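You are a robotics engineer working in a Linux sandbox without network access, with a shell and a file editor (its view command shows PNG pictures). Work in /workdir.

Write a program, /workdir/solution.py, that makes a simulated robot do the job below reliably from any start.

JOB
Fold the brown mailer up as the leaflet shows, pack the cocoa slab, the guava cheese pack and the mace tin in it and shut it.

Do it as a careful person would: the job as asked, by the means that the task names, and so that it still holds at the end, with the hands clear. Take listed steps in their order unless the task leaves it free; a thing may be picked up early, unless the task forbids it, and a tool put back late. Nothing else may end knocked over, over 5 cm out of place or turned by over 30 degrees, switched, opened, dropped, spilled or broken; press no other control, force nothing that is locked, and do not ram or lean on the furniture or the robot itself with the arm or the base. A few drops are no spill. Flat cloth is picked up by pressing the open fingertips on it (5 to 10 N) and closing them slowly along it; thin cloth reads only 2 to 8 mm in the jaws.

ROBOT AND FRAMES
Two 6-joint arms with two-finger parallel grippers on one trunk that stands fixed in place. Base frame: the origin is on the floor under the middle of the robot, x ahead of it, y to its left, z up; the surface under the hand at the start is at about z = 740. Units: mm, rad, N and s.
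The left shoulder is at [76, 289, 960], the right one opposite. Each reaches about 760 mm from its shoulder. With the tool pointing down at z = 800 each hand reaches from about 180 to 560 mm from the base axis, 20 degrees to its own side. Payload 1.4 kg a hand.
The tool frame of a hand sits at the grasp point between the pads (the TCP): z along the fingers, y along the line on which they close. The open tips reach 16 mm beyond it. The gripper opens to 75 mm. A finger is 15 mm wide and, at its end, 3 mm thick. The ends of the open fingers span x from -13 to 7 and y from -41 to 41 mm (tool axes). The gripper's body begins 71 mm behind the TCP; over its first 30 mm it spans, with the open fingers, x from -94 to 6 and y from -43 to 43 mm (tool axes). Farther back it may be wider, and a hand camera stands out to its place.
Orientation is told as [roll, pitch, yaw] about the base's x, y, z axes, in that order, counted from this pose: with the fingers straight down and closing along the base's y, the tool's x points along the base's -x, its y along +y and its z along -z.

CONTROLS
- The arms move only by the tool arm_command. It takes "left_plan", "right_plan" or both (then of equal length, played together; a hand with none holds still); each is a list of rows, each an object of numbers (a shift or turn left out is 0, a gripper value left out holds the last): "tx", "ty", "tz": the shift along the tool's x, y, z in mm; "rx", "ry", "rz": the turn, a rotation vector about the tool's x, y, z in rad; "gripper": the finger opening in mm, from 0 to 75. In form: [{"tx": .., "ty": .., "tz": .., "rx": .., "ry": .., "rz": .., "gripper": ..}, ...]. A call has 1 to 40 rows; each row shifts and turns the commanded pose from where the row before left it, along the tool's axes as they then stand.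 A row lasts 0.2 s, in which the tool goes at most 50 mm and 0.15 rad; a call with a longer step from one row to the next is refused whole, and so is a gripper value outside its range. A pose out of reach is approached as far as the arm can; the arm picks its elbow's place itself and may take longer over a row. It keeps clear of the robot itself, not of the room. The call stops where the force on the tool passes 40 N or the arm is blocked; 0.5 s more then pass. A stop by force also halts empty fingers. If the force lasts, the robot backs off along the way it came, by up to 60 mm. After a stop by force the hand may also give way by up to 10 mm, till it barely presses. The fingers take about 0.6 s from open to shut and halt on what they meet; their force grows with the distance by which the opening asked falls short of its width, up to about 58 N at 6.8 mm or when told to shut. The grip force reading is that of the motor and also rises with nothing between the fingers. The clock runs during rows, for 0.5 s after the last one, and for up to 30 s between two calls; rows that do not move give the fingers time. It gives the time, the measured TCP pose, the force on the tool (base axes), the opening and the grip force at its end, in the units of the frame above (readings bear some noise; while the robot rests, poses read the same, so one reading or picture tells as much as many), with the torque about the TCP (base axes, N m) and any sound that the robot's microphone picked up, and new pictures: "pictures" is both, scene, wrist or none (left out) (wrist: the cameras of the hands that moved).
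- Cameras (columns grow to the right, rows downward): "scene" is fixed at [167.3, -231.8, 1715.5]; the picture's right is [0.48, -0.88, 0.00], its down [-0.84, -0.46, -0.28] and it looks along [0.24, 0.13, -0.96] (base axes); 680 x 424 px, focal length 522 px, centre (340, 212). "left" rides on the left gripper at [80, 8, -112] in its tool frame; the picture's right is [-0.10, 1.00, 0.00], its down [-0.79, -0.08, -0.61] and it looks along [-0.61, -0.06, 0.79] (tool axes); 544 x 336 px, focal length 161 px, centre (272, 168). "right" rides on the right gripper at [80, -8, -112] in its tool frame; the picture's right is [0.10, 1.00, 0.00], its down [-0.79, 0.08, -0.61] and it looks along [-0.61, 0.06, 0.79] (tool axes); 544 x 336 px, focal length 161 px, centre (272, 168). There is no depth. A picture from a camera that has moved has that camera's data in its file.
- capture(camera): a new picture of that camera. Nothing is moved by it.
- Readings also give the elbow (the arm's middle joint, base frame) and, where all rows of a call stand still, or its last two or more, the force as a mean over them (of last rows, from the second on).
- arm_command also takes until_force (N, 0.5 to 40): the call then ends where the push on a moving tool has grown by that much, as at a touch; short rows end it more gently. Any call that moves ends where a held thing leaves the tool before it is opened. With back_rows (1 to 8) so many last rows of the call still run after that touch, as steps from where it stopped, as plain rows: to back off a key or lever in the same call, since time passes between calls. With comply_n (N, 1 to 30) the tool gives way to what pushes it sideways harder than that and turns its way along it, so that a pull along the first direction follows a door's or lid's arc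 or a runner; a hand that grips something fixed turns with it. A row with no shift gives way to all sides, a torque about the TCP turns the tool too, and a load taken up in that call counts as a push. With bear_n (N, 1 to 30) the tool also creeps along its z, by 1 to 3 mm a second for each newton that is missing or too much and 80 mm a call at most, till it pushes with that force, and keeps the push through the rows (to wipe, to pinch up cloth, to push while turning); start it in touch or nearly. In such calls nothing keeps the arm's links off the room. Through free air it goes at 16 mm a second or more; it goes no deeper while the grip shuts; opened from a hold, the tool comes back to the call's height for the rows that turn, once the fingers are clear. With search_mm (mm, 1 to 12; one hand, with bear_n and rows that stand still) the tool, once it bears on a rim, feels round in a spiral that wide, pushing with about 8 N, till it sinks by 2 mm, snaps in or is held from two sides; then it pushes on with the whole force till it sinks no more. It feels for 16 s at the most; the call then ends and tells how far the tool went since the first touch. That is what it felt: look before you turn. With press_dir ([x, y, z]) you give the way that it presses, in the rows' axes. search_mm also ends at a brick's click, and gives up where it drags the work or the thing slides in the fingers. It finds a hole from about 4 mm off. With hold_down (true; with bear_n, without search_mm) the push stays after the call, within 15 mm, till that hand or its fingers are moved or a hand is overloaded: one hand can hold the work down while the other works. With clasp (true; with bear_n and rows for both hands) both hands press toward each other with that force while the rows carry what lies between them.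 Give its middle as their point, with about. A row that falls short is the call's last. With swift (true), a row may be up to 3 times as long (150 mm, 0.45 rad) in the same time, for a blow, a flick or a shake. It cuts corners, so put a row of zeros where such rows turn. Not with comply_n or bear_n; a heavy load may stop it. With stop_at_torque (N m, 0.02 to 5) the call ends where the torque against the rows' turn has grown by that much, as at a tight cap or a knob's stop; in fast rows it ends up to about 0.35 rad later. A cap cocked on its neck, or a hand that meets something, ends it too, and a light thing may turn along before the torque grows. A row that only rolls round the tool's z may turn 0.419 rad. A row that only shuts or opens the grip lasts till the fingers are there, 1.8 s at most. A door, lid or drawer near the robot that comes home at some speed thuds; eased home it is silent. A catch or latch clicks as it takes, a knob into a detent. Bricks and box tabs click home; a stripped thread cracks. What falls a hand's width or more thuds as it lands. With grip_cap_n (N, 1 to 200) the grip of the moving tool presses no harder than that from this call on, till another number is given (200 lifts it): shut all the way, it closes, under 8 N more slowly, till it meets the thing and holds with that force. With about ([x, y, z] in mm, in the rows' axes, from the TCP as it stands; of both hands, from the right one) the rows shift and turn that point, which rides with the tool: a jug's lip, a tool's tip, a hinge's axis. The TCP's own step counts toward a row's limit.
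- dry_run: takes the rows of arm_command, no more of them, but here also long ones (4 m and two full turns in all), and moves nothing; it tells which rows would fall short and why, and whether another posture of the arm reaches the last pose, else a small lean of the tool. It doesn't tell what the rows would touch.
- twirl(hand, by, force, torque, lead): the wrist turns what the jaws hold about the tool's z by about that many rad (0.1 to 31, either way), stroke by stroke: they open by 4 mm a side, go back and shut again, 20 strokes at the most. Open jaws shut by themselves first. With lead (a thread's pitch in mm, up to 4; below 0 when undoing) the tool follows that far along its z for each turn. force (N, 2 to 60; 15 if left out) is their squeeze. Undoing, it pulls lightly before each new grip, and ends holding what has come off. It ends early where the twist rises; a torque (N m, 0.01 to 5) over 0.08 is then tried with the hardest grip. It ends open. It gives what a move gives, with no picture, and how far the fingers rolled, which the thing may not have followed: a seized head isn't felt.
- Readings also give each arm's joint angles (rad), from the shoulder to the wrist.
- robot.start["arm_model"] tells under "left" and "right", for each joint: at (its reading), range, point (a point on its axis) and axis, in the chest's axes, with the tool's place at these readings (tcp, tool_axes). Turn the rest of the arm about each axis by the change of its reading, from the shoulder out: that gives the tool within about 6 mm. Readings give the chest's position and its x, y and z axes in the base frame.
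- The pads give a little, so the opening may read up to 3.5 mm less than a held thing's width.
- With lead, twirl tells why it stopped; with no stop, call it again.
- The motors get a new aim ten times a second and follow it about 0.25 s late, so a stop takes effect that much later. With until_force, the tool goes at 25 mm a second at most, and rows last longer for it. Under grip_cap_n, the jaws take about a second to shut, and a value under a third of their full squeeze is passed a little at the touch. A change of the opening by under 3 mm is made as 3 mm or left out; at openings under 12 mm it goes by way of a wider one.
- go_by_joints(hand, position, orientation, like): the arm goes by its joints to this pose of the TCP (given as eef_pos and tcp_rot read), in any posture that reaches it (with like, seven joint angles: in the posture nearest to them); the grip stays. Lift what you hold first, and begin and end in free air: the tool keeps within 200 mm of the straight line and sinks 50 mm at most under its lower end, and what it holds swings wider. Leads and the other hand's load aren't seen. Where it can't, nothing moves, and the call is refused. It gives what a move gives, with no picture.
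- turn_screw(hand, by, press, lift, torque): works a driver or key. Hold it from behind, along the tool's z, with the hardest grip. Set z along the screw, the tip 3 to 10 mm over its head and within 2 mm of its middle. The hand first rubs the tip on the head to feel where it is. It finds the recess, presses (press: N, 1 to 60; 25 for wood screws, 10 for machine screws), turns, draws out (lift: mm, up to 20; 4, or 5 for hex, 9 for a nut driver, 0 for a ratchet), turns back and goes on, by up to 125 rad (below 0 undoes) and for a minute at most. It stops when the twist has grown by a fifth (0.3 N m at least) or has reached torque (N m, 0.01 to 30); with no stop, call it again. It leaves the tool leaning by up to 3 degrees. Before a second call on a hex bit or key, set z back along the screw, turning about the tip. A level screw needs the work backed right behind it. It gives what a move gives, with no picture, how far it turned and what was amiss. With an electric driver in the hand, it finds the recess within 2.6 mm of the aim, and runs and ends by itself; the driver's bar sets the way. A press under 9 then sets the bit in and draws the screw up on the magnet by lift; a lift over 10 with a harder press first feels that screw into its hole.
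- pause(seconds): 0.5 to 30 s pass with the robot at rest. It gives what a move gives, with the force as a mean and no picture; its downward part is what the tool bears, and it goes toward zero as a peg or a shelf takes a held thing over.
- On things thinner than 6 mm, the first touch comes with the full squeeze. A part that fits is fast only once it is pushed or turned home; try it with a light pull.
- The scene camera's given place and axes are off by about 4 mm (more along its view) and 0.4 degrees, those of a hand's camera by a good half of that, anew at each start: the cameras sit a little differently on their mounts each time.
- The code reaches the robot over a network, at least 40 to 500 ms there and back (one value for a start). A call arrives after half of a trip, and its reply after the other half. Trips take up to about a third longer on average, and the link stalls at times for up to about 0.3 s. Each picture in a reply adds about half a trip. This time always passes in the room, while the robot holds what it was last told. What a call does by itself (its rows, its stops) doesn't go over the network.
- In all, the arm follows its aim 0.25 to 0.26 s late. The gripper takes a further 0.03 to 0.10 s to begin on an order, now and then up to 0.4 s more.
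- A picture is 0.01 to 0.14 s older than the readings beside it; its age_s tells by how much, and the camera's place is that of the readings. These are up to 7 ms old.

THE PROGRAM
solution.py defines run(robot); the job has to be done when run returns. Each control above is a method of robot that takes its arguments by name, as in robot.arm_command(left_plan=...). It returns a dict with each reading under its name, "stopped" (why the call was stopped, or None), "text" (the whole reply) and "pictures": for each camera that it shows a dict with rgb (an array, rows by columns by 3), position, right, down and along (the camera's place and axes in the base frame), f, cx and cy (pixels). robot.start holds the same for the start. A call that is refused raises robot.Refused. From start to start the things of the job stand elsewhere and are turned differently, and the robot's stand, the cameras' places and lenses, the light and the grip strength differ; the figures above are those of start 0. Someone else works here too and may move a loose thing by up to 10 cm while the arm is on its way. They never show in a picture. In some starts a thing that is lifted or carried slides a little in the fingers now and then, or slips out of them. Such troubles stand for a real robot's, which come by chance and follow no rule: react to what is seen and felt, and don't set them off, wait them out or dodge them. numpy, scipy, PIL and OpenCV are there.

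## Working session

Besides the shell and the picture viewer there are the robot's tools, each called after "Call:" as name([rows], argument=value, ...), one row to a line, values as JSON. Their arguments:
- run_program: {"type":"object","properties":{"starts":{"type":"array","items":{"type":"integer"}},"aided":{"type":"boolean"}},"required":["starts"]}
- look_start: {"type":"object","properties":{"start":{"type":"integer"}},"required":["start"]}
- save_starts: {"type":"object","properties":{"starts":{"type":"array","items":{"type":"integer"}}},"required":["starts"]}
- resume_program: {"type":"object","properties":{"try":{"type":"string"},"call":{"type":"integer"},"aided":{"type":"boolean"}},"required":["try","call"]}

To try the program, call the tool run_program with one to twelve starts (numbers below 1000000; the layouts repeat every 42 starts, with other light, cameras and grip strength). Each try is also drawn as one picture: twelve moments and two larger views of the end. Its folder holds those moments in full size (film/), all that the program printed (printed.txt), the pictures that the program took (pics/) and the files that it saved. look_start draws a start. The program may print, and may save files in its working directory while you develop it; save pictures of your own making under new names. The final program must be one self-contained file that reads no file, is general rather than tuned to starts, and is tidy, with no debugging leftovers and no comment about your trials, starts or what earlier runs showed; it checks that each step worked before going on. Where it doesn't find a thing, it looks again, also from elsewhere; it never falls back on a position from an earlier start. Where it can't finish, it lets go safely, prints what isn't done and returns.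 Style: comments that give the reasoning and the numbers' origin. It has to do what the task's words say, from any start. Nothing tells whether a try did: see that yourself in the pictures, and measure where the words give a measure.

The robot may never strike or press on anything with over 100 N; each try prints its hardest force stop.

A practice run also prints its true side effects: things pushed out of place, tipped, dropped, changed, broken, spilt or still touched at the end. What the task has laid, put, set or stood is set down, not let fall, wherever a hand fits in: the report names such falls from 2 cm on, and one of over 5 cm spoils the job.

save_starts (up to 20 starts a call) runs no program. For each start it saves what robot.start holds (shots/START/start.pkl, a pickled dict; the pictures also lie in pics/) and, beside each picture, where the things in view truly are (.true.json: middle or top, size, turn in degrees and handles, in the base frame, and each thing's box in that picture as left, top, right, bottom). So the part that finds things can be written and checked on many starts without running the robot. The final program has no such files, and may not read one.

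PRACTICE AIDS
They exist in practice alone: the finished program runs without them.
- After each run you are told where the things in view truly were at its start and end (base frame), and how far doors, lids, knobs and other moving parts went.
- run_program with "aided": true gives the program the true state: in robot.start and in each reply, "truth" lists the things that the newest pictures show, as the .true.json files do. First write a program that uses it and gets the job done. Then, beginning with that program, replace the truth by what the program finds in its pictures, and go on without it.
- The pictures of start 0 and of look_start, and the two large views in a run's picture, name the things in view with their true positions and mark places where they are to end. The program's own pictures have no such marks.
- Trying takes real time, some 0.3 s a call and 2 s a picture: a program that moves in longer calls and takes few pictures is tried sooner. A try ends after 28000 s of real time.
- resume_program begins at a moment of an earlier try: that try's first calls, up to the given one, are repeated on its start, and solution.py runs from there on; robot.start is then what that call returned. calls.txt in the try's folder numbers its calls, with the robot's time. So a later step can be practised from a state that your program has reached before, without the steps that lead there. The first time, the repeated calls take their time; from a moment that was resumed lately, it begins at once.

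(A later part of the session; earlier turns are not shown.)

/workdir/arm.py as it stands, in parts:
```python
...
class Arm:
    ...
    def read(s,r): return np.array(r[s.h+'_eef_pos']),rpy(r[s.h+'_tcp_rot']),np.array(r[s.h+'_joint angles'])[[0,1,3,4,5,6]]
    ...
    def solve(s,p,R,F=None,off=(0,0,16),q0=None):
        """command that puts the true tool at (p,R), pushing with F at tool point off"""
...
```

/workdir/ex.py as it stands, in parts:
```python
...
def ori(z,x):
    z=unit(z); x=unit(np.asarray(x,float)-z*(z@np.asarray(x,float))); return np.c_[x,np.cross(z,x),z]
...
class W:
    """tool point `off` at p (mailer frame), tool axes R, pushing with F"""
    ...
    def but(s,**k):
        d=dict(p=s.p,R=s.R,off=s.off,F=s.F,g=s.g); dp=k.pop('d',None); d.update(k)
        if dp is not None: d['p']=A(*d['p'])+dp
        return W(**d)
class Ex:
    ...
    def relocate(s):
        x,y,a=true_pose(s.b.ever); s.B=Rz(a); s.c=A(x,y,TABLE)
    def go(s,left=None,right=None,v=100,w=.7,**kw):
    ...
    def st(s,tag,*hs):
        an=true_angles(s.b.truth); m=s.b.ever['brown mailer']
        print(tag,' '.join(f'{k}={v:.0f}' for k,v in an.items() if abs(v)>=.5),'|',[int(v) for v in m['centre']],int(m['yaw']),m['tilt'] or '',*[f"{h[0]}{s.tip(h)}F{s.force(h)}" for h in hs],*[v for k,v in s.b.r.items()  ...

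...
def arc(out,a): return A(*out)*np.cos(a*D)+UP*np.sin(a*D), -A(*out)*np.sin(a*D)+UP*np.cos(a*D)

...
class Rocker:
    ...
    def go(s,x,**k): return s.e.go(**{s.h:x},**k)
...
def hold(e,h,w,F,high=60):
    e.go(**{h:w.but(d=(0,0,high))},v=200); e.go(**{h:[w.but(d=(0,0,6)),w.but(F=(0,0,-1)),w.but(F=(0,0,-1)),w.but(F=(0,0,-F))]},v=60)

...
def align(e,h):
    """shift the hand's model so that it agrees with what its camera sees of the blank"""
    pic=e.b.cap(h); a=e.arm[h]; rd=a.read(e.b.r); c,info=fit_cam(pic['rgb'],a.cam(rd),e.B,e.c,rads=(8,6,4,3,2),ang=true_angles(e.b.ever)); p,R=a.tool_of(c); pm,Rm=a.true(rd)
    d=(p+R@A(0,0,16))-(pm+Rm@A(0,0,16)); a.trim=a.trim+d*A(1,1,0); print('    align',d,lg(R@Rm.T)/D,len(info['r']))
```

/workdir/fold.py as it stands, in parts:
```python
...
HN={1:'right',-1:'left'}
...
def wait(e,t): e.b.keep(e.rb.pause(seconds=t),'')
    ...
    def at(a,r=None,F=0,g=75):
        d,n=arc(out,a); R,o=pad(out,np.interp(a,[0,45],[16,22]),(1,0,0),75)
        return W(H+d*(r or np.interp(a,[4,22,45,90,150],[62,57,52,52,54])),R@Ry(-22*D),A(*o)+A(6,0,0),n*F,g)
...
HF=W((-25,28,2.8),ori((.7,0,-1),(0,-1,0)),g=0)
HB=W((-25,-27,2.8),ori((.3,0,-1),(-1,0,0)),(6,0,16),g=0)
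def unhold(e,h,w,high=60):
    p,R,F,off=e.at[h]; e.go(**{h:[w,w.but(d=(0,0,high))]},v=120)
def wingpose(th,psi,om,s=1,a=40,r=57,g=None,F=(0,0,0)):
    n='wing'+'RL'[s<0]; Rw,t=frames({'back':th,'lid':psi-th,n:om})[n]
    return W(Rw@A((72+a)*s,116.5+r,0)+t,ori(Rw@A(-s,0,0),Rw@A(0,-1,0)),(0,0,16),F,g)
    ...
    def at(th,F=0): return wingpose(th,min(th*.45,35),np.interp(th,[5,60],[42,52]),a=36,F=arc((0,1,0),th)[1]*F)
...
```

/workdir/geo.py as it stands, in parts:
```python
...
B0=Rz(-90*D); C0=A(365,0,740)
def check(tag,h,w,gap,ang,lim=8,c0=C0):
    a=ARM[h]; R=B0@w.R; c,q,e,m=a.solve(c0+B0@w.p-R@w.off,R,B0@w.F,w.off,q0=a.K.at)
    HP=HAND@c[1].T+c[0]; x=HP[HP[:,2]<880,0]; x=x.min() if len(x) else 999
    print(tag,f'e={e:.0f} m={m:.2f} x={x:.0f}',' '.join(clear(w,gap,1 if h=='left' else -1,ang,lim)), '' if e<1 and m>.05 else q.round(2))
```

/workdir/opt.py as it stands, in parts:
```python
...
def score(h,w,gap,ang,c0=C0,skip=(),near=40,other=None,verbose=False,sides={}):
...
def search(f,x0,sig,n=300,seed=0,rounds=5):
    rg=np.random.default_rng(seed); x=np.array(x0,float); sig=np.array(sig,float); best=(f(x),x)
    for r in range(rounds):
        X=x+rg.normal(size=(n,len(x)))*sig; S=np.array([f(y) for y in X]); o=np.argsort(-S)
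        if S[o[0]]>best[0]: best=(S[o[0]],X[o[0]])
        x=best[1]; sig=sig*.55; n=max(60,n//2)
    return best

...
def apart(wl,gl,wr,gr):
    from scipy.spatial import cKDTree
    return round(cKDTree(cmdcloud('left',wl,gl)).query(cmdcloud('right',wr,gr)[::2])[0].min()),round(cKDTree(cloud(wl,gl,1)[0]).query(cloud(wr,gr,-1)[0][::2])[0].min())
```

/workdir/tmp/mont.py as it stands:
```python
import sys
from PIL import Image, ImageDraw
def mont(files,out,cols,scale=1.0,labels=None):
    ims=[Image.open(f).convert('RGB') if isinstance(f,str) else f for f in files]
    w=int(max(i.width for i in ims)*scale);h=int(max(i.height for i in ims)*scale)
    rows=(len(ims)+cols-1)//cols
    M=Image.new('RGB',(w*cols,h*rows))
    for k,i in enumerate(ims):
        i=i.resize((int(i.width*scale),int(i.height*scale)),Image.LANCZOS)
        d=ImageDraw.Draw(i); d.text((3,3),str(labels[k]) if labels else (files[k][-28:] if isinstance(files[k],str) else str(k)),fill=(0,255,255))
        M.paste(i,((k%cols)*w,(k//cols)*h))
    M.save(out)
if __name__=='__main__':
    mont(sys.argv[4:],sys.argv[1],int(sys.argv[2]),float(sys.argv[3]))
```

```bash
cd /workdir && python3 - <<'E'
s=open('fold.py').read()
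i=s.index('def wingpose')
s=s[:i]+'''def side(el,s=1,yaw=0): return ori((-s*np.cos(el*D),np.sin(yaw*D),-np.sin(el*D)),(0,-1,0))
def back_at(th,F=0):
    d,n=arc((0,1,0),th); r=np.interp(th,[30,50,95,120],[112,84,80,57]); u=np.interp(th,[30,45,90,120],[80,62,60,45])
    return W(A(u,51.5,1.4)+d*r-n*np.interp(th,[30,90,150],[4,1.5,3]),side(np.interp(th,[30,45,80,115],[8,3,8,45])),(6,0,16),n*F,0)
def sweep(e,h,at,a0,a1,F0=0,F1=0,**k):
    n=int(abs(a1-a0)/10)+2; e.go(**{h:[at(a,F) for a,F in zip(np.linspace(a0,a1,n),np.linspace(F0,F1,n))]},v=60,**k)
FAR=W((-137,0,2.8),ori((.7,0,-1),(0,-1,0)),g=0)
def back_fold(e,top=150):
    w=W((145,165,3.5),side(28),(6,0,16),g=0)
    e.go(right=[w.but(p=(170,90,110)),w.but(d=(0,0,30))],v=150,grip_cap_n=200); align(e,'right'); e.go(right=[w,w.but(p=(95,165,3.5))],v=50,pictures='wrist'); e.st('under','right')
    sweep(e,'right',back_at,30,50,.5,1.5,pictures='wrist'); e.st('50','right'); sweep(e,'right',back_at,50,95,1.5,2.6,pictures='wrist'); e.st('95','right','left')
    wait(e,12); sweep(e,'right',back_at,95,48,2,0); unhold(e,'left',HB,80); e.b.cap('left'); e.st('rest'); e.relocate(); hold(e,'left',FAR,32,80)
    sweep(e,'right',back_at,50,100,0,2.6,pictures='wrist'); e.st('100','right'); sweep(e,'right',back_at,100,135,2.6,5,pictures='wrist'); e.st('135','right');  sweep(e,'right',back_at,135,top,5,13,pictures='both'); e.st('top','right','left')
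    wait(e,20); e.st('held'); sweep(e,'right',back_at,top,85,4,0); e.go(right=[back_at(80),back_at(80).but(d=(100,0,20))],pictures='both'); e.st('back done'); e.relocate()
'''
s=s.replace("HB=W((-25,-27,2.8)","HB=W((-25,-20,2.8)")
open('fold.py','w').write(s)
E
cat > tmp/c5.py <<'E'
import sys; sys.path.insert(0,'/workdir')
from opt import *
from fold import *
base={'front':90,'innerR':24,'innerL':24,'fearR':-26,'fearL':-26,'wingR':18}
check('in','right',W((95,165,3.5),side(28),(6,0,16),g=0),0,base)
for th,F in((30,0),(40,1),(50,1),(65,2),(80,2),(90,2),(100,3),(115,4),(135,5),(150,13)):
    an={**base,'back':th}; check(th,'right',back_at(th,F),0,an); H=HB if th<=100 else FAR
    check('     H','left',H.but(F=(0,0,-30)),0,an); print('     ',apart(H.but(F=(0,0,-28)),0,back_at(th,F),0))
E
python3 tmp/c5.py
```

```text
in e=0 m=0.46 x=439 wingR/tip:0 wingR/finger:0 table/body:-1 
30 e=0 m=0.12 x=425 lid/tip:8 wingR/tip:3 wingR/finger:2 
     H e=0 m=1.07 x=245 base/tip:0 front/finger:8 front/body:4 
      (177, 139)
40 e=0 m=0.08 x=402 lid/tip:0 wingR/tip:0 wingR/finger:1 
     H e=0 m=1.07 x=245 base/tip:0 front/finger:8 front/body:4 
      (149, 114)
50 e=0 m=0.09 x=381 lid/tip:0 lid/finger:2 wingR/tip:1 wingR/finger:0 wingR/body:5 
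     H e=0 m=1.07 x=245 base/tip:0 front/finger:8 front/body:4 
      (127, 93)
65 e=0 m=0.10 x=359 lid/tip:0 lid/finger:1 wingR/tip:1 wingR/finger:0 wingR/body:3 
     H e=0 m=1.07 x=245 base/tip:0 front/finger:8 front/body:4 
      (107, 71)
80 e=0 m=0.13 x=336 lid/tip:0 lid/finger:0 wingR/tip:2 wingR/finger:0 
     H e=0 m=1.07 x=245 base/tip:0 front/finger:8 front/body:4 
      (89, 49)
90 e=0 m=0.31 x=321 lid/tip:0 lid/finger:0 wingR/tip:2 wingR/finger:0 
     H e=0 m=1.07 x=245 base/tip:0 front/finger:8 front/body:4 
      (78, 36)
100 e=0 m=0.50 x=303 lid/tip:0 lid/finger:1 wingR/tip:7 wingR/finger:1 
     H e=0 m=1.07 x=245 base/tip:0 front/finger:8 front/body:4 lid/body:2 flap/wrist:0 
      (60, 28)
115 e=0 m=0.79 x=285 back/tip:0 back/finger:4 lid/tip:2 lid/finger:3 wingR/finger:7 
     H e=0 m=0.99 x=244 outerL/tip:0 outerL/finger:8 topL/tip:6 topL/finger:8 
      (225, 191)
135 e=0 m=0.82 x=268 back/tip:0 back/finger:5 lid/tip:7 lid/finger:7 
     H e=0 m=0.99 x=244 outerL/tip:0 outerL/finger:8 topL/tip:6 topL/finger:8 
      (226, 184)
150 e=0 m=0.88 x=237 back/tip:0 back/finger:7 lid/tip:8 
     H e=0 m=0.99 x=244 outerL/tip:0 outerL/finger:8 topL/tip:6 topL/finger:8 
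      (249, 181)
```

```bash
cd /workdir && cat > tmp/c6.py <<'E'
import sys; sys.path.insert(0,'/workdir')
from opt import *
from fold import *
a=ARM['right']; print(a.K.rng.round(2).tolist())
for el in(3,10,15,20):
  for yaw in(-10,0,10):
    w=back_at(50,1).but(R=side(el,1,yaw)); R=B0@w.R; c,q,e,m=a.solve(C0+B0@w.p-R@w.off,R,B0@w.F,w.off,q0=a.K.at); print(el,yaw,q.round(2).tolist(),round(m,2))
E
python3 tmp/c6.py
```

```text
[[-2.58, 3.02], [-1.54, 2.06], [0.03, 3.05], [-1.54, 1.54], [0.03, 3.11], [-2.06, 2.06]]
3 -10 [0.14, 1.71, 0.27, 1.54, 0.06, -0.46] -0.01
3 0 [0.12, 1.19, 1.64, -0.85, 0.13, 1.16] 0.08
3 10 [0.12, 1.18, 1.81, -1.24, 0.29, 1.39] 0.24
10 -10 [0.14, 1.4, 0.82, 1.12, 0.18, -0.17] 0.13
10 0 [0.13, 1.09, 1.56, -0.12, 0.22, 0.63] 0.16
10 10 [0.12, 1.04, 1.84, -0.77, 0.34, 1.03] 0.29
15 -10 [0.15, 1.33, 0.9, 1.03, 0.26, -0.07] 0.21
15 0 [0.13, 1.06, 1.51, 0.12, 0.29, 0.48] 0.24
15 10 [0.13, 0.97, 1.82, -0.5, 0.4, 0.85] 0.35
20 -10 [0.16, 1.28, 0.94, 1.0, 0.34, -0.02] 0.3
20 0 [0.14, 1.03, 1.48, 0.26, 0.38, 0.4] 0.32
20 10 [0.14, 0.91, 1.8, -0.3, 0.47, 0.72] 0.42
```

```bash
cd /workdir && sed -i 's/side(np.interp(th,\[30,45,80,115\],\[8,3,8,45\]))/side(np.interp(th,[30,80,115],[17,17,45]))/; s/side(28),(6,0,16),g=0)/side(35),(6,0,16),g=0)/' fold.py && cat > solution.py <<'E'
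import sys; sys.path.insert(0,'/workdir')
from fold import *
def run(robot):
    e=Ex(robot,34); hold(e,'left',HB,28,80); back_fold(e)
E
```

```text
(no output)
```

Call:
resume_program(try="039_start34", call=69, aided=true)

```text
start 34: the program ran to its end; ended at 229 s after 19 calls; force stops 0; side effects: spice mailer left side is still touched; picture: runs/040_start34/film.png
truly, at the start (base frame, mm): brown mailer middle [341.0, 49.0, 741.0], turned -81.0 degrees; cocoa slab middle [543.0, 255.0, 748.0], turned -61.0 degrees; brown mailer inside top [345.0, 50.0, 743.0], turned -81.0 degrees; guava cheese pack middle [552.0, 411.0, 748.0], turned -31.0 degrees; mace tin middle [595.0, -233.0, 748.0], turned -163.0 degrees; brown mailer right wall top middle [365.0, -101.0, 741.0], turned to -0.0 degrees (shut 90.0, open 0.0); brown mailer right outer wall middle [359.0, -65.0, 741.0], turned to -0.0 degrees (shut 90.0, open 0.0); brown mailer right front ear middle [276.0, -65.0, 741.0], turned to -0.0 degrees (shut 90.0, open 0.0); brown mailer right inner wall middle [370.0, -135.0, 741.0], turned to -0.0 degrees (shut 90.0, open 0.0); brown mailer right back ear middle [439.0, -39.0, 741.0], turned to 0.0 degrees (shut 90.0, open 0.0); brown mailer front wall middle [259.0, 36.0, 741.0], turned to 0.0 degrees (shut 90.0, open 0.0); brown mailer left inner wall middle [313.0, 234.0, 741.0], turned to -0.0 degrees (shut 90.0, open 0.0); brown mailer left wall top middle [318.0, 199.0, 741.0], turned to -0.0 degrees (shut 90.0, open 0.0); brown mailer left outer wall middle [324.0, 164.0, 741.0], turned to -0.0 degrees (shut 90.0, open 0.0); brown mailer back wall middle [425.0, 62.0, 741.0], turned to -0.0 degrees (shut 90.0,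 open 0.0); brown mailer left front ear middle [244.0, 138.0, 741.0], turned to -0.0 degrees (shut 90.0, open 0.0)
truly, at the end (base frame, mm): brown mailer middle [366.0, 11.0, 741.0], turned -87.0 degrees; cocoa slab middle [543.0, 255.0, 748.0], turned -61.0 degrees; brown mailer inside top [370.0, 11.0, 743.0], turned -87.0 degrees; guava cheese pack middle [552.0, 411.0, 748.0], turned -31.0 degrees; mace tin middle [595.0, -233.0, 748.0], turned -163.0 degrees; brown mailer left wall top middle [357.0, 163.0, 741.0], turned to 0.5 degrees (shut 90.0, open 0.0); brown mailer left outer wall middle [359.0, 127.0, 741.0], turned to -0.0 degrees (shut 90.0, open 0.0); brown mailer left inner wall middle [355.0, 195.0, 755.0], turned to 24.6 degrees (shut 90.0, open 0.0); brown mailer left back ear middle [418.0, 116.0, 772.0], turned to -14.4 degrees (shut 90.0, open 0.0); brown mailer left front ear middle [294.0, 107.0, 771.0], turned to -26.2 degrees (shut 90.0, open 0.0); brown mailer right lid wing middle [419.0, -81.0, 856.0], turned to 17.8 degrees (shut 90.0, open 0.0); brown mailer right back ear middle [430.0, -87.0, 772.0], turned to -14.4 degrees (shut 90.0, open 0.0); brown mailer left lid wing middle [415.0, 110.0, 856.0], turned to 0.0 degrees (shut 90.0, open 0.0); brown mailer right inner wall middle [377.0, -173.0, 754.0], turned to 23.6 degrees (shut 90.0, open 0.0); brown mailer right wall top middle [375.0, -141.0, 742.0], turned to -0.5 degrees (shut 90.0, open 0.0); brown mailer right outer wall middle [373.0, -105.0, 742.0], turned to 0.0 degrees (shut 90.0, open 0.0)
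truly, parts that move: brown mailer right wall top turns from 90 (shut) to 0 (open) degrees: -0 at the start, -0.5 to -0 on the way, -0.5 at the end; brown mailer right outer wall turns from 90 (shut) to 0 (open) degrees: -0 at the start, -0 to 0.1 on the way, 0 at the end; brown mailer right front ear turns from 90 (shut) to 0 (open) degrees: -0 at the start, -48.7 to -0 on the way, -26.2 at the end; brown mailer right inner wall turns from 90 (shut) to 0 (open) degrees: -0 at the start, -0 to 23.6 on the way, 23.6 at the end; brown mailer right back ear turns from 90 (shut) to 0 (open) degrees: 0 at the start, -29.5 to 0.1 on the way, -14.4 at the end; brown mailer front wall turns from 90 (shut) to 0 (open) degrees: 0 at the start, 0 to 152.1 on the way, 82.8 at the end; brown mailer left inner wall turns from 90 (shut) to 0 (open) degrees: -0 at the start, -0 to 24.6 on the way, 24.6 at the end; brown mailer left wall top turns from 90 (shut) to 0 (open) degrees: -0 at the start, -0 to 0.5 on the way, 0.5 at the end
    align [-7.5 -1.1 -1.7] [ 0.4  0.2 -0.5] 118
under front=91 fearR=-26 wingR=29 fearL=-26 | [367, 10, 741] -87  r[ 99.1 165.    5.1]F[-1.5  0.5 -0.5]
50 front=91 back=40 lid=6 fearR=-26 wingR=28 fearL=-26 | [367, 10, 741] -87  r[ 70.6 113.9  58.4]F[-2.8 -2.4  2. ]
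95 front=91 back=84 lid=4 topR=-0 wingR=22 fearL=-26 | [367, 10, 741] -87  r[70.1 52.9 79.9]F[-6.2 -2.8 -1.6] l[-29.9 -25.6  -2.9]F[  0.1   0.7 -25.7]
rest front=91 back=48 lid=1 fearR=-26 wingR=23 fearL=-26 | [367, 11, 742] -86 
100 back=97 lid=2 wingR=20 fearL=-26 topL=0 innerL=25 | [366, 11, 741] -86  r[55.2 35.3 74.9]F[-0.2 -2.1 -0.8]
135 back=137 lid=2 bearR=-2 wingR=20 fearL=-26 bearL=-3 topL=0 innerL=25 | [366, 11, 741] -86  r[43.8 -4.6 45.3]F[-0.2 -0.8 -4.8]
top front=91 back=143 lid=2 bearR=-11 wingR=20 fearL=-26 bearL=-11 topL=0 innerL=25 | [366, 11, 741] -86  r[ 43.9 -12.2  37.6]F[ -0.5  -4.2 -14. ] l[-141.1   -2.2   -5. ]F[ -2.3   1.5 -28.9]
held front=83 back=149 lid=-2 bearR=-30 wingR=18 fearL=-26 bearL=-30 topL=0 innerL=25 | [366, 11, 741] -87 
back done bearR=-14 topR=-0 innerR=24 wingR=18 fearL=-26 bearL=-14 topL=0 innerL=25 | [366, 11, 741] -87
```

```bash
cd /workdir && python3 tmp/mont.py tmp/m.png 3 0.85 $(ls runs/040_start34/pics/*.png | tail -6); cp solution.py tmp/s040.py
```

```text
(no output)
```

View /workdir/tmp/m.png

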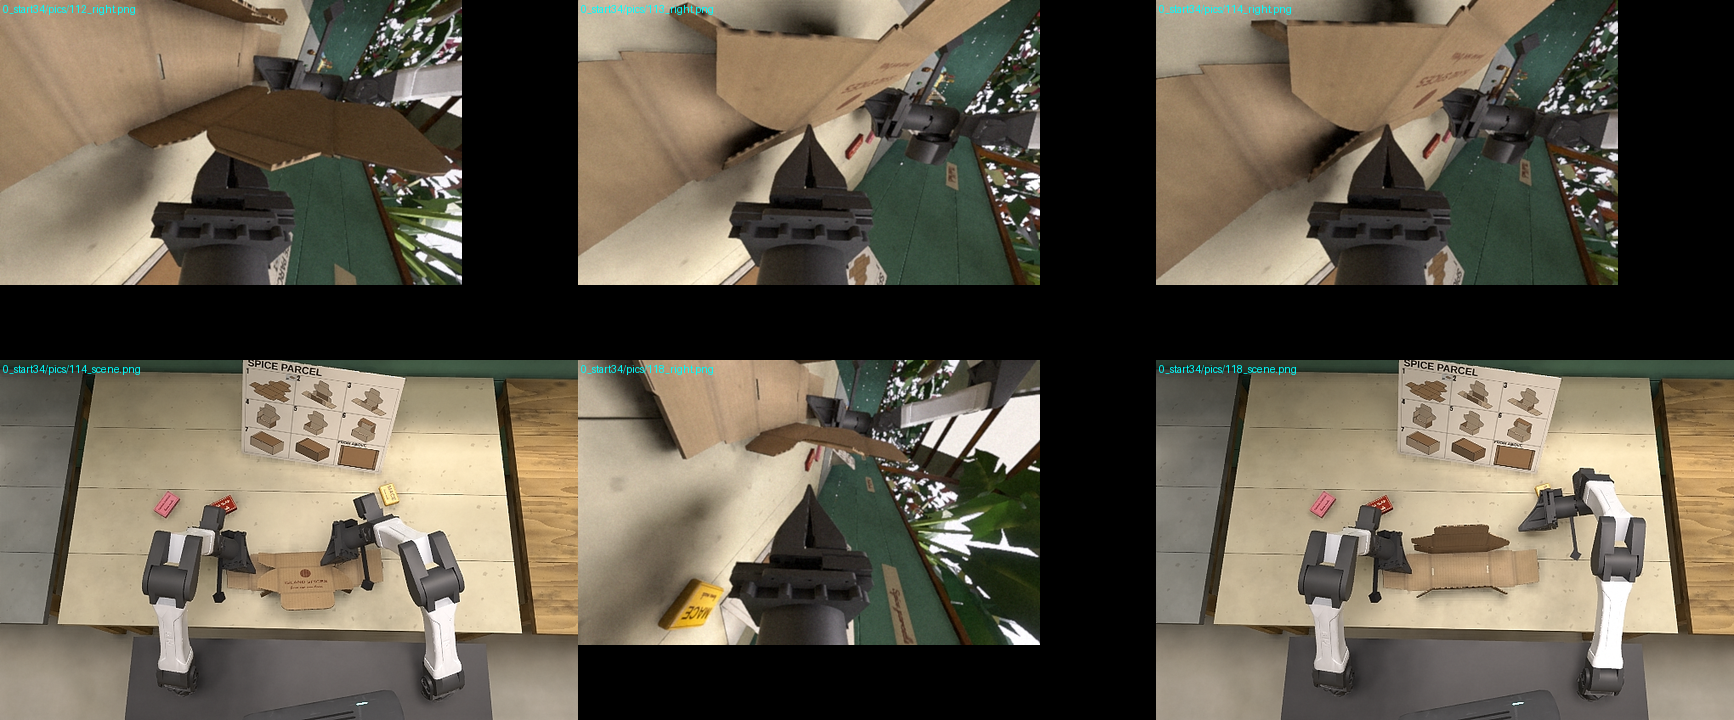

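```bash
cd /workdir
cat >> fold.py <<'E'
def mirror(w,s):
    if s>0: return w
    M=np.diag([-1.,1,1]); Y=np.diag([1.,-1,1]); return W(M@w.p,M@w.R@Y,Y@w.off,M@w.F,w.g)
def inward(el,yaw=0): return ori((-np.cos(el*D),np.sin(yaw*D),-np.sin(el*D)),(1,0,0))
def ear_at(t,ph,F=0,a=37,z=28):
    """t=-1 front, +1 back"""
    d=A(np.cos(ph*D),-t*np.sin(ph*D),0); n=A(-np.sin(ph*D),-t*np.cos(ph*D),0); p=A(79.8,53*t,z)+d*a-n*3
    return W(p,side(30),(6,0,16),n*F,0) if t>0 else W(p,inward(45,10),(0,0,16),n*F,0)
def both_at(u,g,F=0): return W((u,0,26),inward(45),(0,0,16),(-F,0,0),g)
def ears(e,s):
    h=HN[s]; G=lambda x,**k: e.go(**{h:[mirror(w,s) for w in x]},**k)
    w=ear_at(1,-40); G([w.but(d=(50,0,15))],v=150); align(e,h); G([w],v=80); sweep(e,h,lambda a,F:mirror(ear_at(1,a,F),s),-30,92,0,2,pictures='wrist'); e.st('bear',h); wait(e,2)
    w=ear_at(-1,-50); G([ear_at(1,92).but(d=(60,0,30)),w.but(d=(45,0,45))],v=120); align(e,h); G([w],v=80); sweep(e,h,lambda a,F:mirror(ear_at(-1,a,F),s),-40,92,0,2,pictures='wrist'); e.st('fear',h); wait(e,2)
    G([ear_at(-1,92).but(d=(55,0,15)),both_at(135,52).but(d=(0,0,10))],pictures='wrist'); e.st('pre')
    G([both_at(120,52),both_at(100,42,1),both_at(80,32,3),both_at(62,38,4)],v=40,pictures='wrist'); e.st('in',h)
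    G([both_at(54,46,3),both_at(49,54,3),both_at(46,60,2),both_at(44,66,2)],v=20,pictures='wrist'); e.st('top',h); wait(e,15)
    G([both_at(50,50),both_at(62,38),both_at(100,38),both_at(130,38).but(d=(0,0,30))],v=50,pictures='both'); e.st('ears done')
E
cat > tmp/c5.py <<'E'
import sys; sys.path.insert(0,'/workdir')
from opt import *
from fold import *
base={'front':86,'back':88,'innerR':24,'innerL':24,'fearR':-26,'fearL':-26,'wingR':18,'bearR':-14}
for ph in(-40,0,45,92): check(f'b{ph}','right',ear_at(1,ph),0,{**base,'bearR':max(ph,-14)})
for ph in(-50,0,45,92): check(f'f{ph}','right',ear_at(-1,ph),0,{**base,'bearR':45,'fearR':max(ph,-26)})
for u,g,ph in((120,52,40),(80,32,90),(62,38,120),(44,66,150)): check(f's{u}','right',both_at(u,g),g,{**base,'bearR':ph,'fearR':ph,'front':80,'back':80})
E
python3 tmp/c5.py
```

```text
b-40 e=0 m=0.49 x=353  
b0 e=0 m=0.49 x=330 bearR/tip:2 bearR/finger:2 
b45 e=0 m=0.49 x=303 bearR/tip:1 bearR/finger:8 innerR/body:7 
b92 e=0 m=0.51 x=290 bearR/tip:0 wingR/body:3 
f-50 e=0 m=0.26 x=222 fearR/tip:8 fearR/finger:4 
f0 e=0 m=0.35 x=249 fearR/tip:0 fearR/finger:0 
f45 e=0 m=0.47 x=276 fearR/tip:0 fearR/finger:0 
f92 e=0 m=0.55 x=289 fearR/tip:0 fearR/finger:0 
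s120 e=0 m=0.78 x=322 fearR/tip:0 fearR/finger:0 bearR/tip:0 bearR/finger:0 wingR/finger:5 
s80 e=0 m=0.82 x=322 fearR/tip:0 fearR/finger:0 bearR/tip:0 bearR/finger:0 
s62 e=0 m=0.84 x=322 fearR/tip:0 fearR/finger:0 bearR/tip:0 bearR/finger:0 
s44 e=0 m=0.86 x=322 fearR/tip:0 fearR/finger:0 bearR/tip:0 bearR/finger:0 wingR/finger:0 
```

```bash
cd /workdir && cat > solution.py <<'E'
import sys; sys.path.insert(0,'/workdir')
from fold import *
def run(robot):
    e=Ex(robot,34); ears(e,1)
E
```

```text
(no output)
```

Call:
resume_program(try="040_start34", call=88, aided=true)

```text
start 34: the program ran to its end; ended at 275 s after 15 calls; force stops 0; side effects: spice mailer right front ear is still touched; spice mailer left side is still touched; picture: runs/041_start34/film.png
truly, at the start (base frame, mm): brown mailer middle [341.0, 49.0, 741.0], turned -81.0 degrees; cocoa slab middle [543.0, 255.0, 748.0], turned -61.0 degrees; brown mailer inside top [345.0, 50.0, 743.0], turned -81.0 degrees; guava cheese pack middle [552.0, 411.0, 748.0], turned -31.0 degrees; mace tin middle [595.0, -233.0, 748.0], turned -163.0 degrees; brown mailer right wall top middle [365.0, -101.0, 741.0], turned to -0.0 degrees (shut 90.0, open 0.0); brown mailer right outer wall middle [359.0, -65.0, 741.0], turned to -0.0 degrees (shut 90.0, open 0.0); brown mailer right front ear middle [276.0, -65.0, 741.0], turned to -0.0 degrees (shut 90.0, open 0.0); brown mailer right inner wall middle [370.0, -135.0, 741.0], turned to -0.0 degrees (shut 90.0, open 0.0); brown mailer right back ear middle [439.0, -39.0, 741.0], turned to 0.0 degrees (shut 90.0, open 0.0); brown mailer front wall middle [259.0, 36.0, 741.0], turned to 0.0 degrees (shut 90.0, open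 0.0); brown mailer left inner wall middle [313.0, 234.0, 741.0], turned to -0.0 degrees (shut 90.0, open 0.0); brown mailer left wall top middle [318.0, 199.0, 741.0], turned to -0.0 degrees (shut 90.0, open 0.0); brown mailer left outer wall middle [324.0, 164.0, 741.0], turned to -0.0 degrees (shut 90.0, open 0.0); brown mailer back wall middle [425.0, 62.0, 741.0], turned to -0.0 degrees (shut 90.0, open 0.0); brown mailer left front ear middle [244.0, 138.0, 741.0], turned to -0.0 degrees (shut 90.0, open 0.0)
truly, at the end (base frame, mm): brown mailer middle [396.0, 23.0, 741.0], turned -75.0 degrees; cocoa slab middle [543.0, 255.0, 748.0], turned -61.0 degrees; brown mailer inside top [400.0, 24.0, 743.0], turned -75.0 degrees; guava cheese pack middle [552.0, 411.0, 748.0], turned -31.0 degrees; mace tin middle [595.0, -233.0, 748.0], turned -163.0 degrees; brown mailer left wall top middle [356.0, 170.0, 741.0], turned to 0.5 degrees (shut 90.0, open 0.0); brown mailer left outer wall middle [365.0, 135.0, 741.0], turned to -0.0 degrees (shut 90.0, open 0.0); brown mailer left inner wall middle [347.0, 200.0, 755.0], turned to 24.6 degrees (shut 90.0, open 0.0); brown mailer right front ear middle [378.0, -88.0, 772.0], turned to 3.9 degrees (shut 90.0, open 0.0); brown mailer left back ear middle [426.0, 137.0, 772.0], turned to -14.4 degrees (shut 90.0, open 0.0); brown mailer left front ear middle [313.0, 105.0, 773.0], turned to -26.2 degrees (shut 90.0, open 0.0); brown mailer right outer wall middle [426.0, -89.0, 742.0], turned to -0.0 degrees (shut 90.0, open 0.0); brown mailer right wall top middle [436.0, -123.0, 742.0], turned to 1.2 degrees (shut 90.0, open 0.0); brown mailer right inner wall middle [444.0, -154.0, 755.0], turned to 23.6 degrees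 (shut 90.0, open 0.0); brown mailer left lid wing middle [428.0, 131.0, 856.0], turned to 0.0 degrees (shut 90.0, open 0.0); brown mailer right back ear middle [474.0, -62.0, 772.0], turned to 1.0 degrees (shut 90.0, open 0.0)
truly, parts that move: brown mailer right wall top turns from 90 (shut) to 0 (open) degrees: -0 at the start, -0.5 to 3.5 on the way, 1.2 at the end; brown mailer right outer wall turns from 90 (shut) to 0 (open) degrees: -0 at the start, -6.5 to 0.1 on the way, -0 at the end; brown mailer right front ear turns from 90 (shut) to 0 (open) degrees: -0 at the start, -26.2 to 10.2 on the way, 3.9 at the end; brown mailer right inner wall turns from 90 (shut) to 0 (open) degrees: -0 at the start, -0 to 23.6 on the way, 23.6 at the end; brown mailer right back ear turns from 90 (shut) to 0 (open) degrees: 0 at the start, -29.5 to 1 on the way, 1 at the end; brown mailer front wall turns from 90 (shut) to 0 (open) degrees: 0 at the start, 0 to 141.1 on the way, 141.1 at the end; brown mailer left inner wall turns from 90 (shut) to 0 (open) degrees: -0 at the start, -0 to 24.6 on the way, 24.6 at the end; brown mailer left wall top turns from 90 (shut) to 0 (open) degrees: -0 at the start, -0 to 0.5 on the way, 0.5 at the end
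    align [-1.8 -3.5  2.1] [ 0.5 -0.2 -0.8] 92
bear back=130 bearR=1 wingR=18 fearL=-26 bearL=-14 topL=0 innerL=25 | [366, 11, 742] -87  r[81.5 24.6 33.1]F[-2.2 -1.6 -1.2]
    align [ 5.9 -8.1 11.6] [-0.8  1.7  0.3] 74
fear front=104 fearR=3 bearR=1 topR=1 innerR=24 fearL=-26 bearL=-14 topL=0 innerL=25 | [368, 12, 741] -86  r[ 87.6 -44.4  17.1]F[-4.2  4.3 -1.7]
pre fearR=10 bearR=1 outerR=-6 topR=4 innerR=24 fearL=-26 bearL=-14 outerL=2 topL=0 innerL=25 | [375, 12, 744] -83 2
in front=133 back=86 fearR=-2 bearR=1 topR=1 fearL=-26 bearL=-14 topL=0 innerL=25 | [395, 23, 741] -75  r[54.2 -5.  33.6]F[-3.7  1.5 -2.1]
top front=141 back=86 fearR=-8 bearR=1 fearL=-26 bearL=-14 topL=0 innerL=25 | [396, 23, 741] -75  r[ 41.1 -12.6  33.9]F[-5.1  3.5 -5.7]
ears done fearR=4 bearR=1 topR=1 innerR=24 fearL=-26 bearL=-14 topL=0 innerL=25 | [396, 23, 741] -75
```

```bash
cd /workdir
cat > tmp/c7.py <<'E'
import sys; sys.path.insert(0,'/workdir')
from opt import *
base={'front':86,'back':88,'innerR':24,'innerL':24,'fearR':-26,'fearL':-26,'wingR':18,'bearR':-14}
def pose(t,ph,x,a=40,z=13):
    d=A(np.cos(ph*D),-t*np.sin(ph*D),0); n=A(-np.sin(ph*D),-t*np.cos(ph*D),0); p=A(79.8,53*t,z)+d*a-n*4
    el,yaw,roll=x*D; zt=A(-np.cos(el)*np.cos(yaw),np.cos(el)*np.sin(yaw),-np.sin(el))
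    return W(p,ori(zt,(np.sin(yaw),np.cos(yaw),0))@Rz(np.pi+roll))
for t,n,x0s in((1,'bearR',([35,-25,0],[45,-20,-40],[45,-20,40])),(-1,'fearR',([40,35,0],[45,30,-60],[45,30,60]))):
  def sc(x,v=False):
    o=[]
    for ph in((-14 if t>0 else -26),25,70):
        an={**base,n:ph}
        if t<0: an['bearR']=40
        o.append(score('right',pose(t,ph,A(*x)),0,an,sides={n:-1},verbose=v))
    return o if v else min(o)
  for x0 in x0s:
    s,x=search(sc,x0,[10,12,25],n=40,rounds=3); print(n,round(s),x.round(),pose(t,0,x).R[:,2].round(2).tolist(),pose(t,0,x).R[:,0].round(2).tolist(),sc(x,True))
E
time python3 tmp/c7.py
```

```text
bearR 0 [ 60. -54.  35.] [-0.29, -0.41, -0.86] [0.38, -0.88, 0.29] [({'clear': 0, 'joint': 0, 'keep': 217}, 'bearR', 'tip'), ({'clear': 4, 'joint': 22, 'keep': 190}, 'bearR', 'tip'), ({'clear': 0, 'joint': 32, 'keep': 167}, 'wingR', 'finger')]
bearR 0 [ 33. -31. -64.] [-0.72, -0.44, -0.54] [0.65, -0.13, -0.75] [({'clear': 1, 'joint': 9, 'keep': 216}, 'table', 'cam'), ({'clear': 1, 'joint': 23, 'keep': 189}, 'table', 'cam'), ({'clear': 0, 'joint': 39, 'keep': 166}, 'wingR', 'finger')]
bearR 1 [ 58. -37. 101.] [-0.42, -0.32, -0.85] [-0.78, -0.34, 0.52] [({'clear': 1, 'joint': 45, 'keep': 216}, 'bearR', 'finger'), ({'clear': 3, 'joint': 55, 'keep': 189}, 'bearR', 'tip'), ({'clear': 1, 'joint': 65, 'keep': 166}, 'wingR', 'cam')]
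fearR -5 [47. 59. 26.] [-0.35, 0.59, -0.73] [-0.94, -0.19, 0.3] [({'clear': -5, 'joint': 2, 'keep': 9}, 'fearR', 'tip'), ({'clear': 11, 'joint': 11, 'keep': 43}, 'table', 'body'), ({'clear': 0, 'joint': 8, 'keep': 66}, 'innerR', 'finger')]
fearR -2 [  33.   38. -104.] [-0.66, 0.52, -0.54] [0.57, -0.13, -0.81] [({'clear': 1, 'joint': 3, 'keep': 17}, 'table', 'cam'), ({'clear': 1, 'joint': 14, 'keep': 51}, 'fearR', 'tip'), ({'clear': -2, 'joint': 26, 'keep': 74}, 'fearR', 'tip')]
fearR -9 [49. 39. 53.] [-0.51, 0.41, -0.76] [-0.85, -0.1, 0.52] [({'clear': -9, 'joint': 1, 'keep': 27}, 'fearR', 'tip'), ({'clear': 0, 'joint': 8, 'keep': 61}, 'innerR', 'finger'), ({'clear': 0, 'joint': 2, 'keep': 84}, 'innerR', 'finger')]
real	0m21.739s
user	0m21.542s
sys	0m0.139s
```

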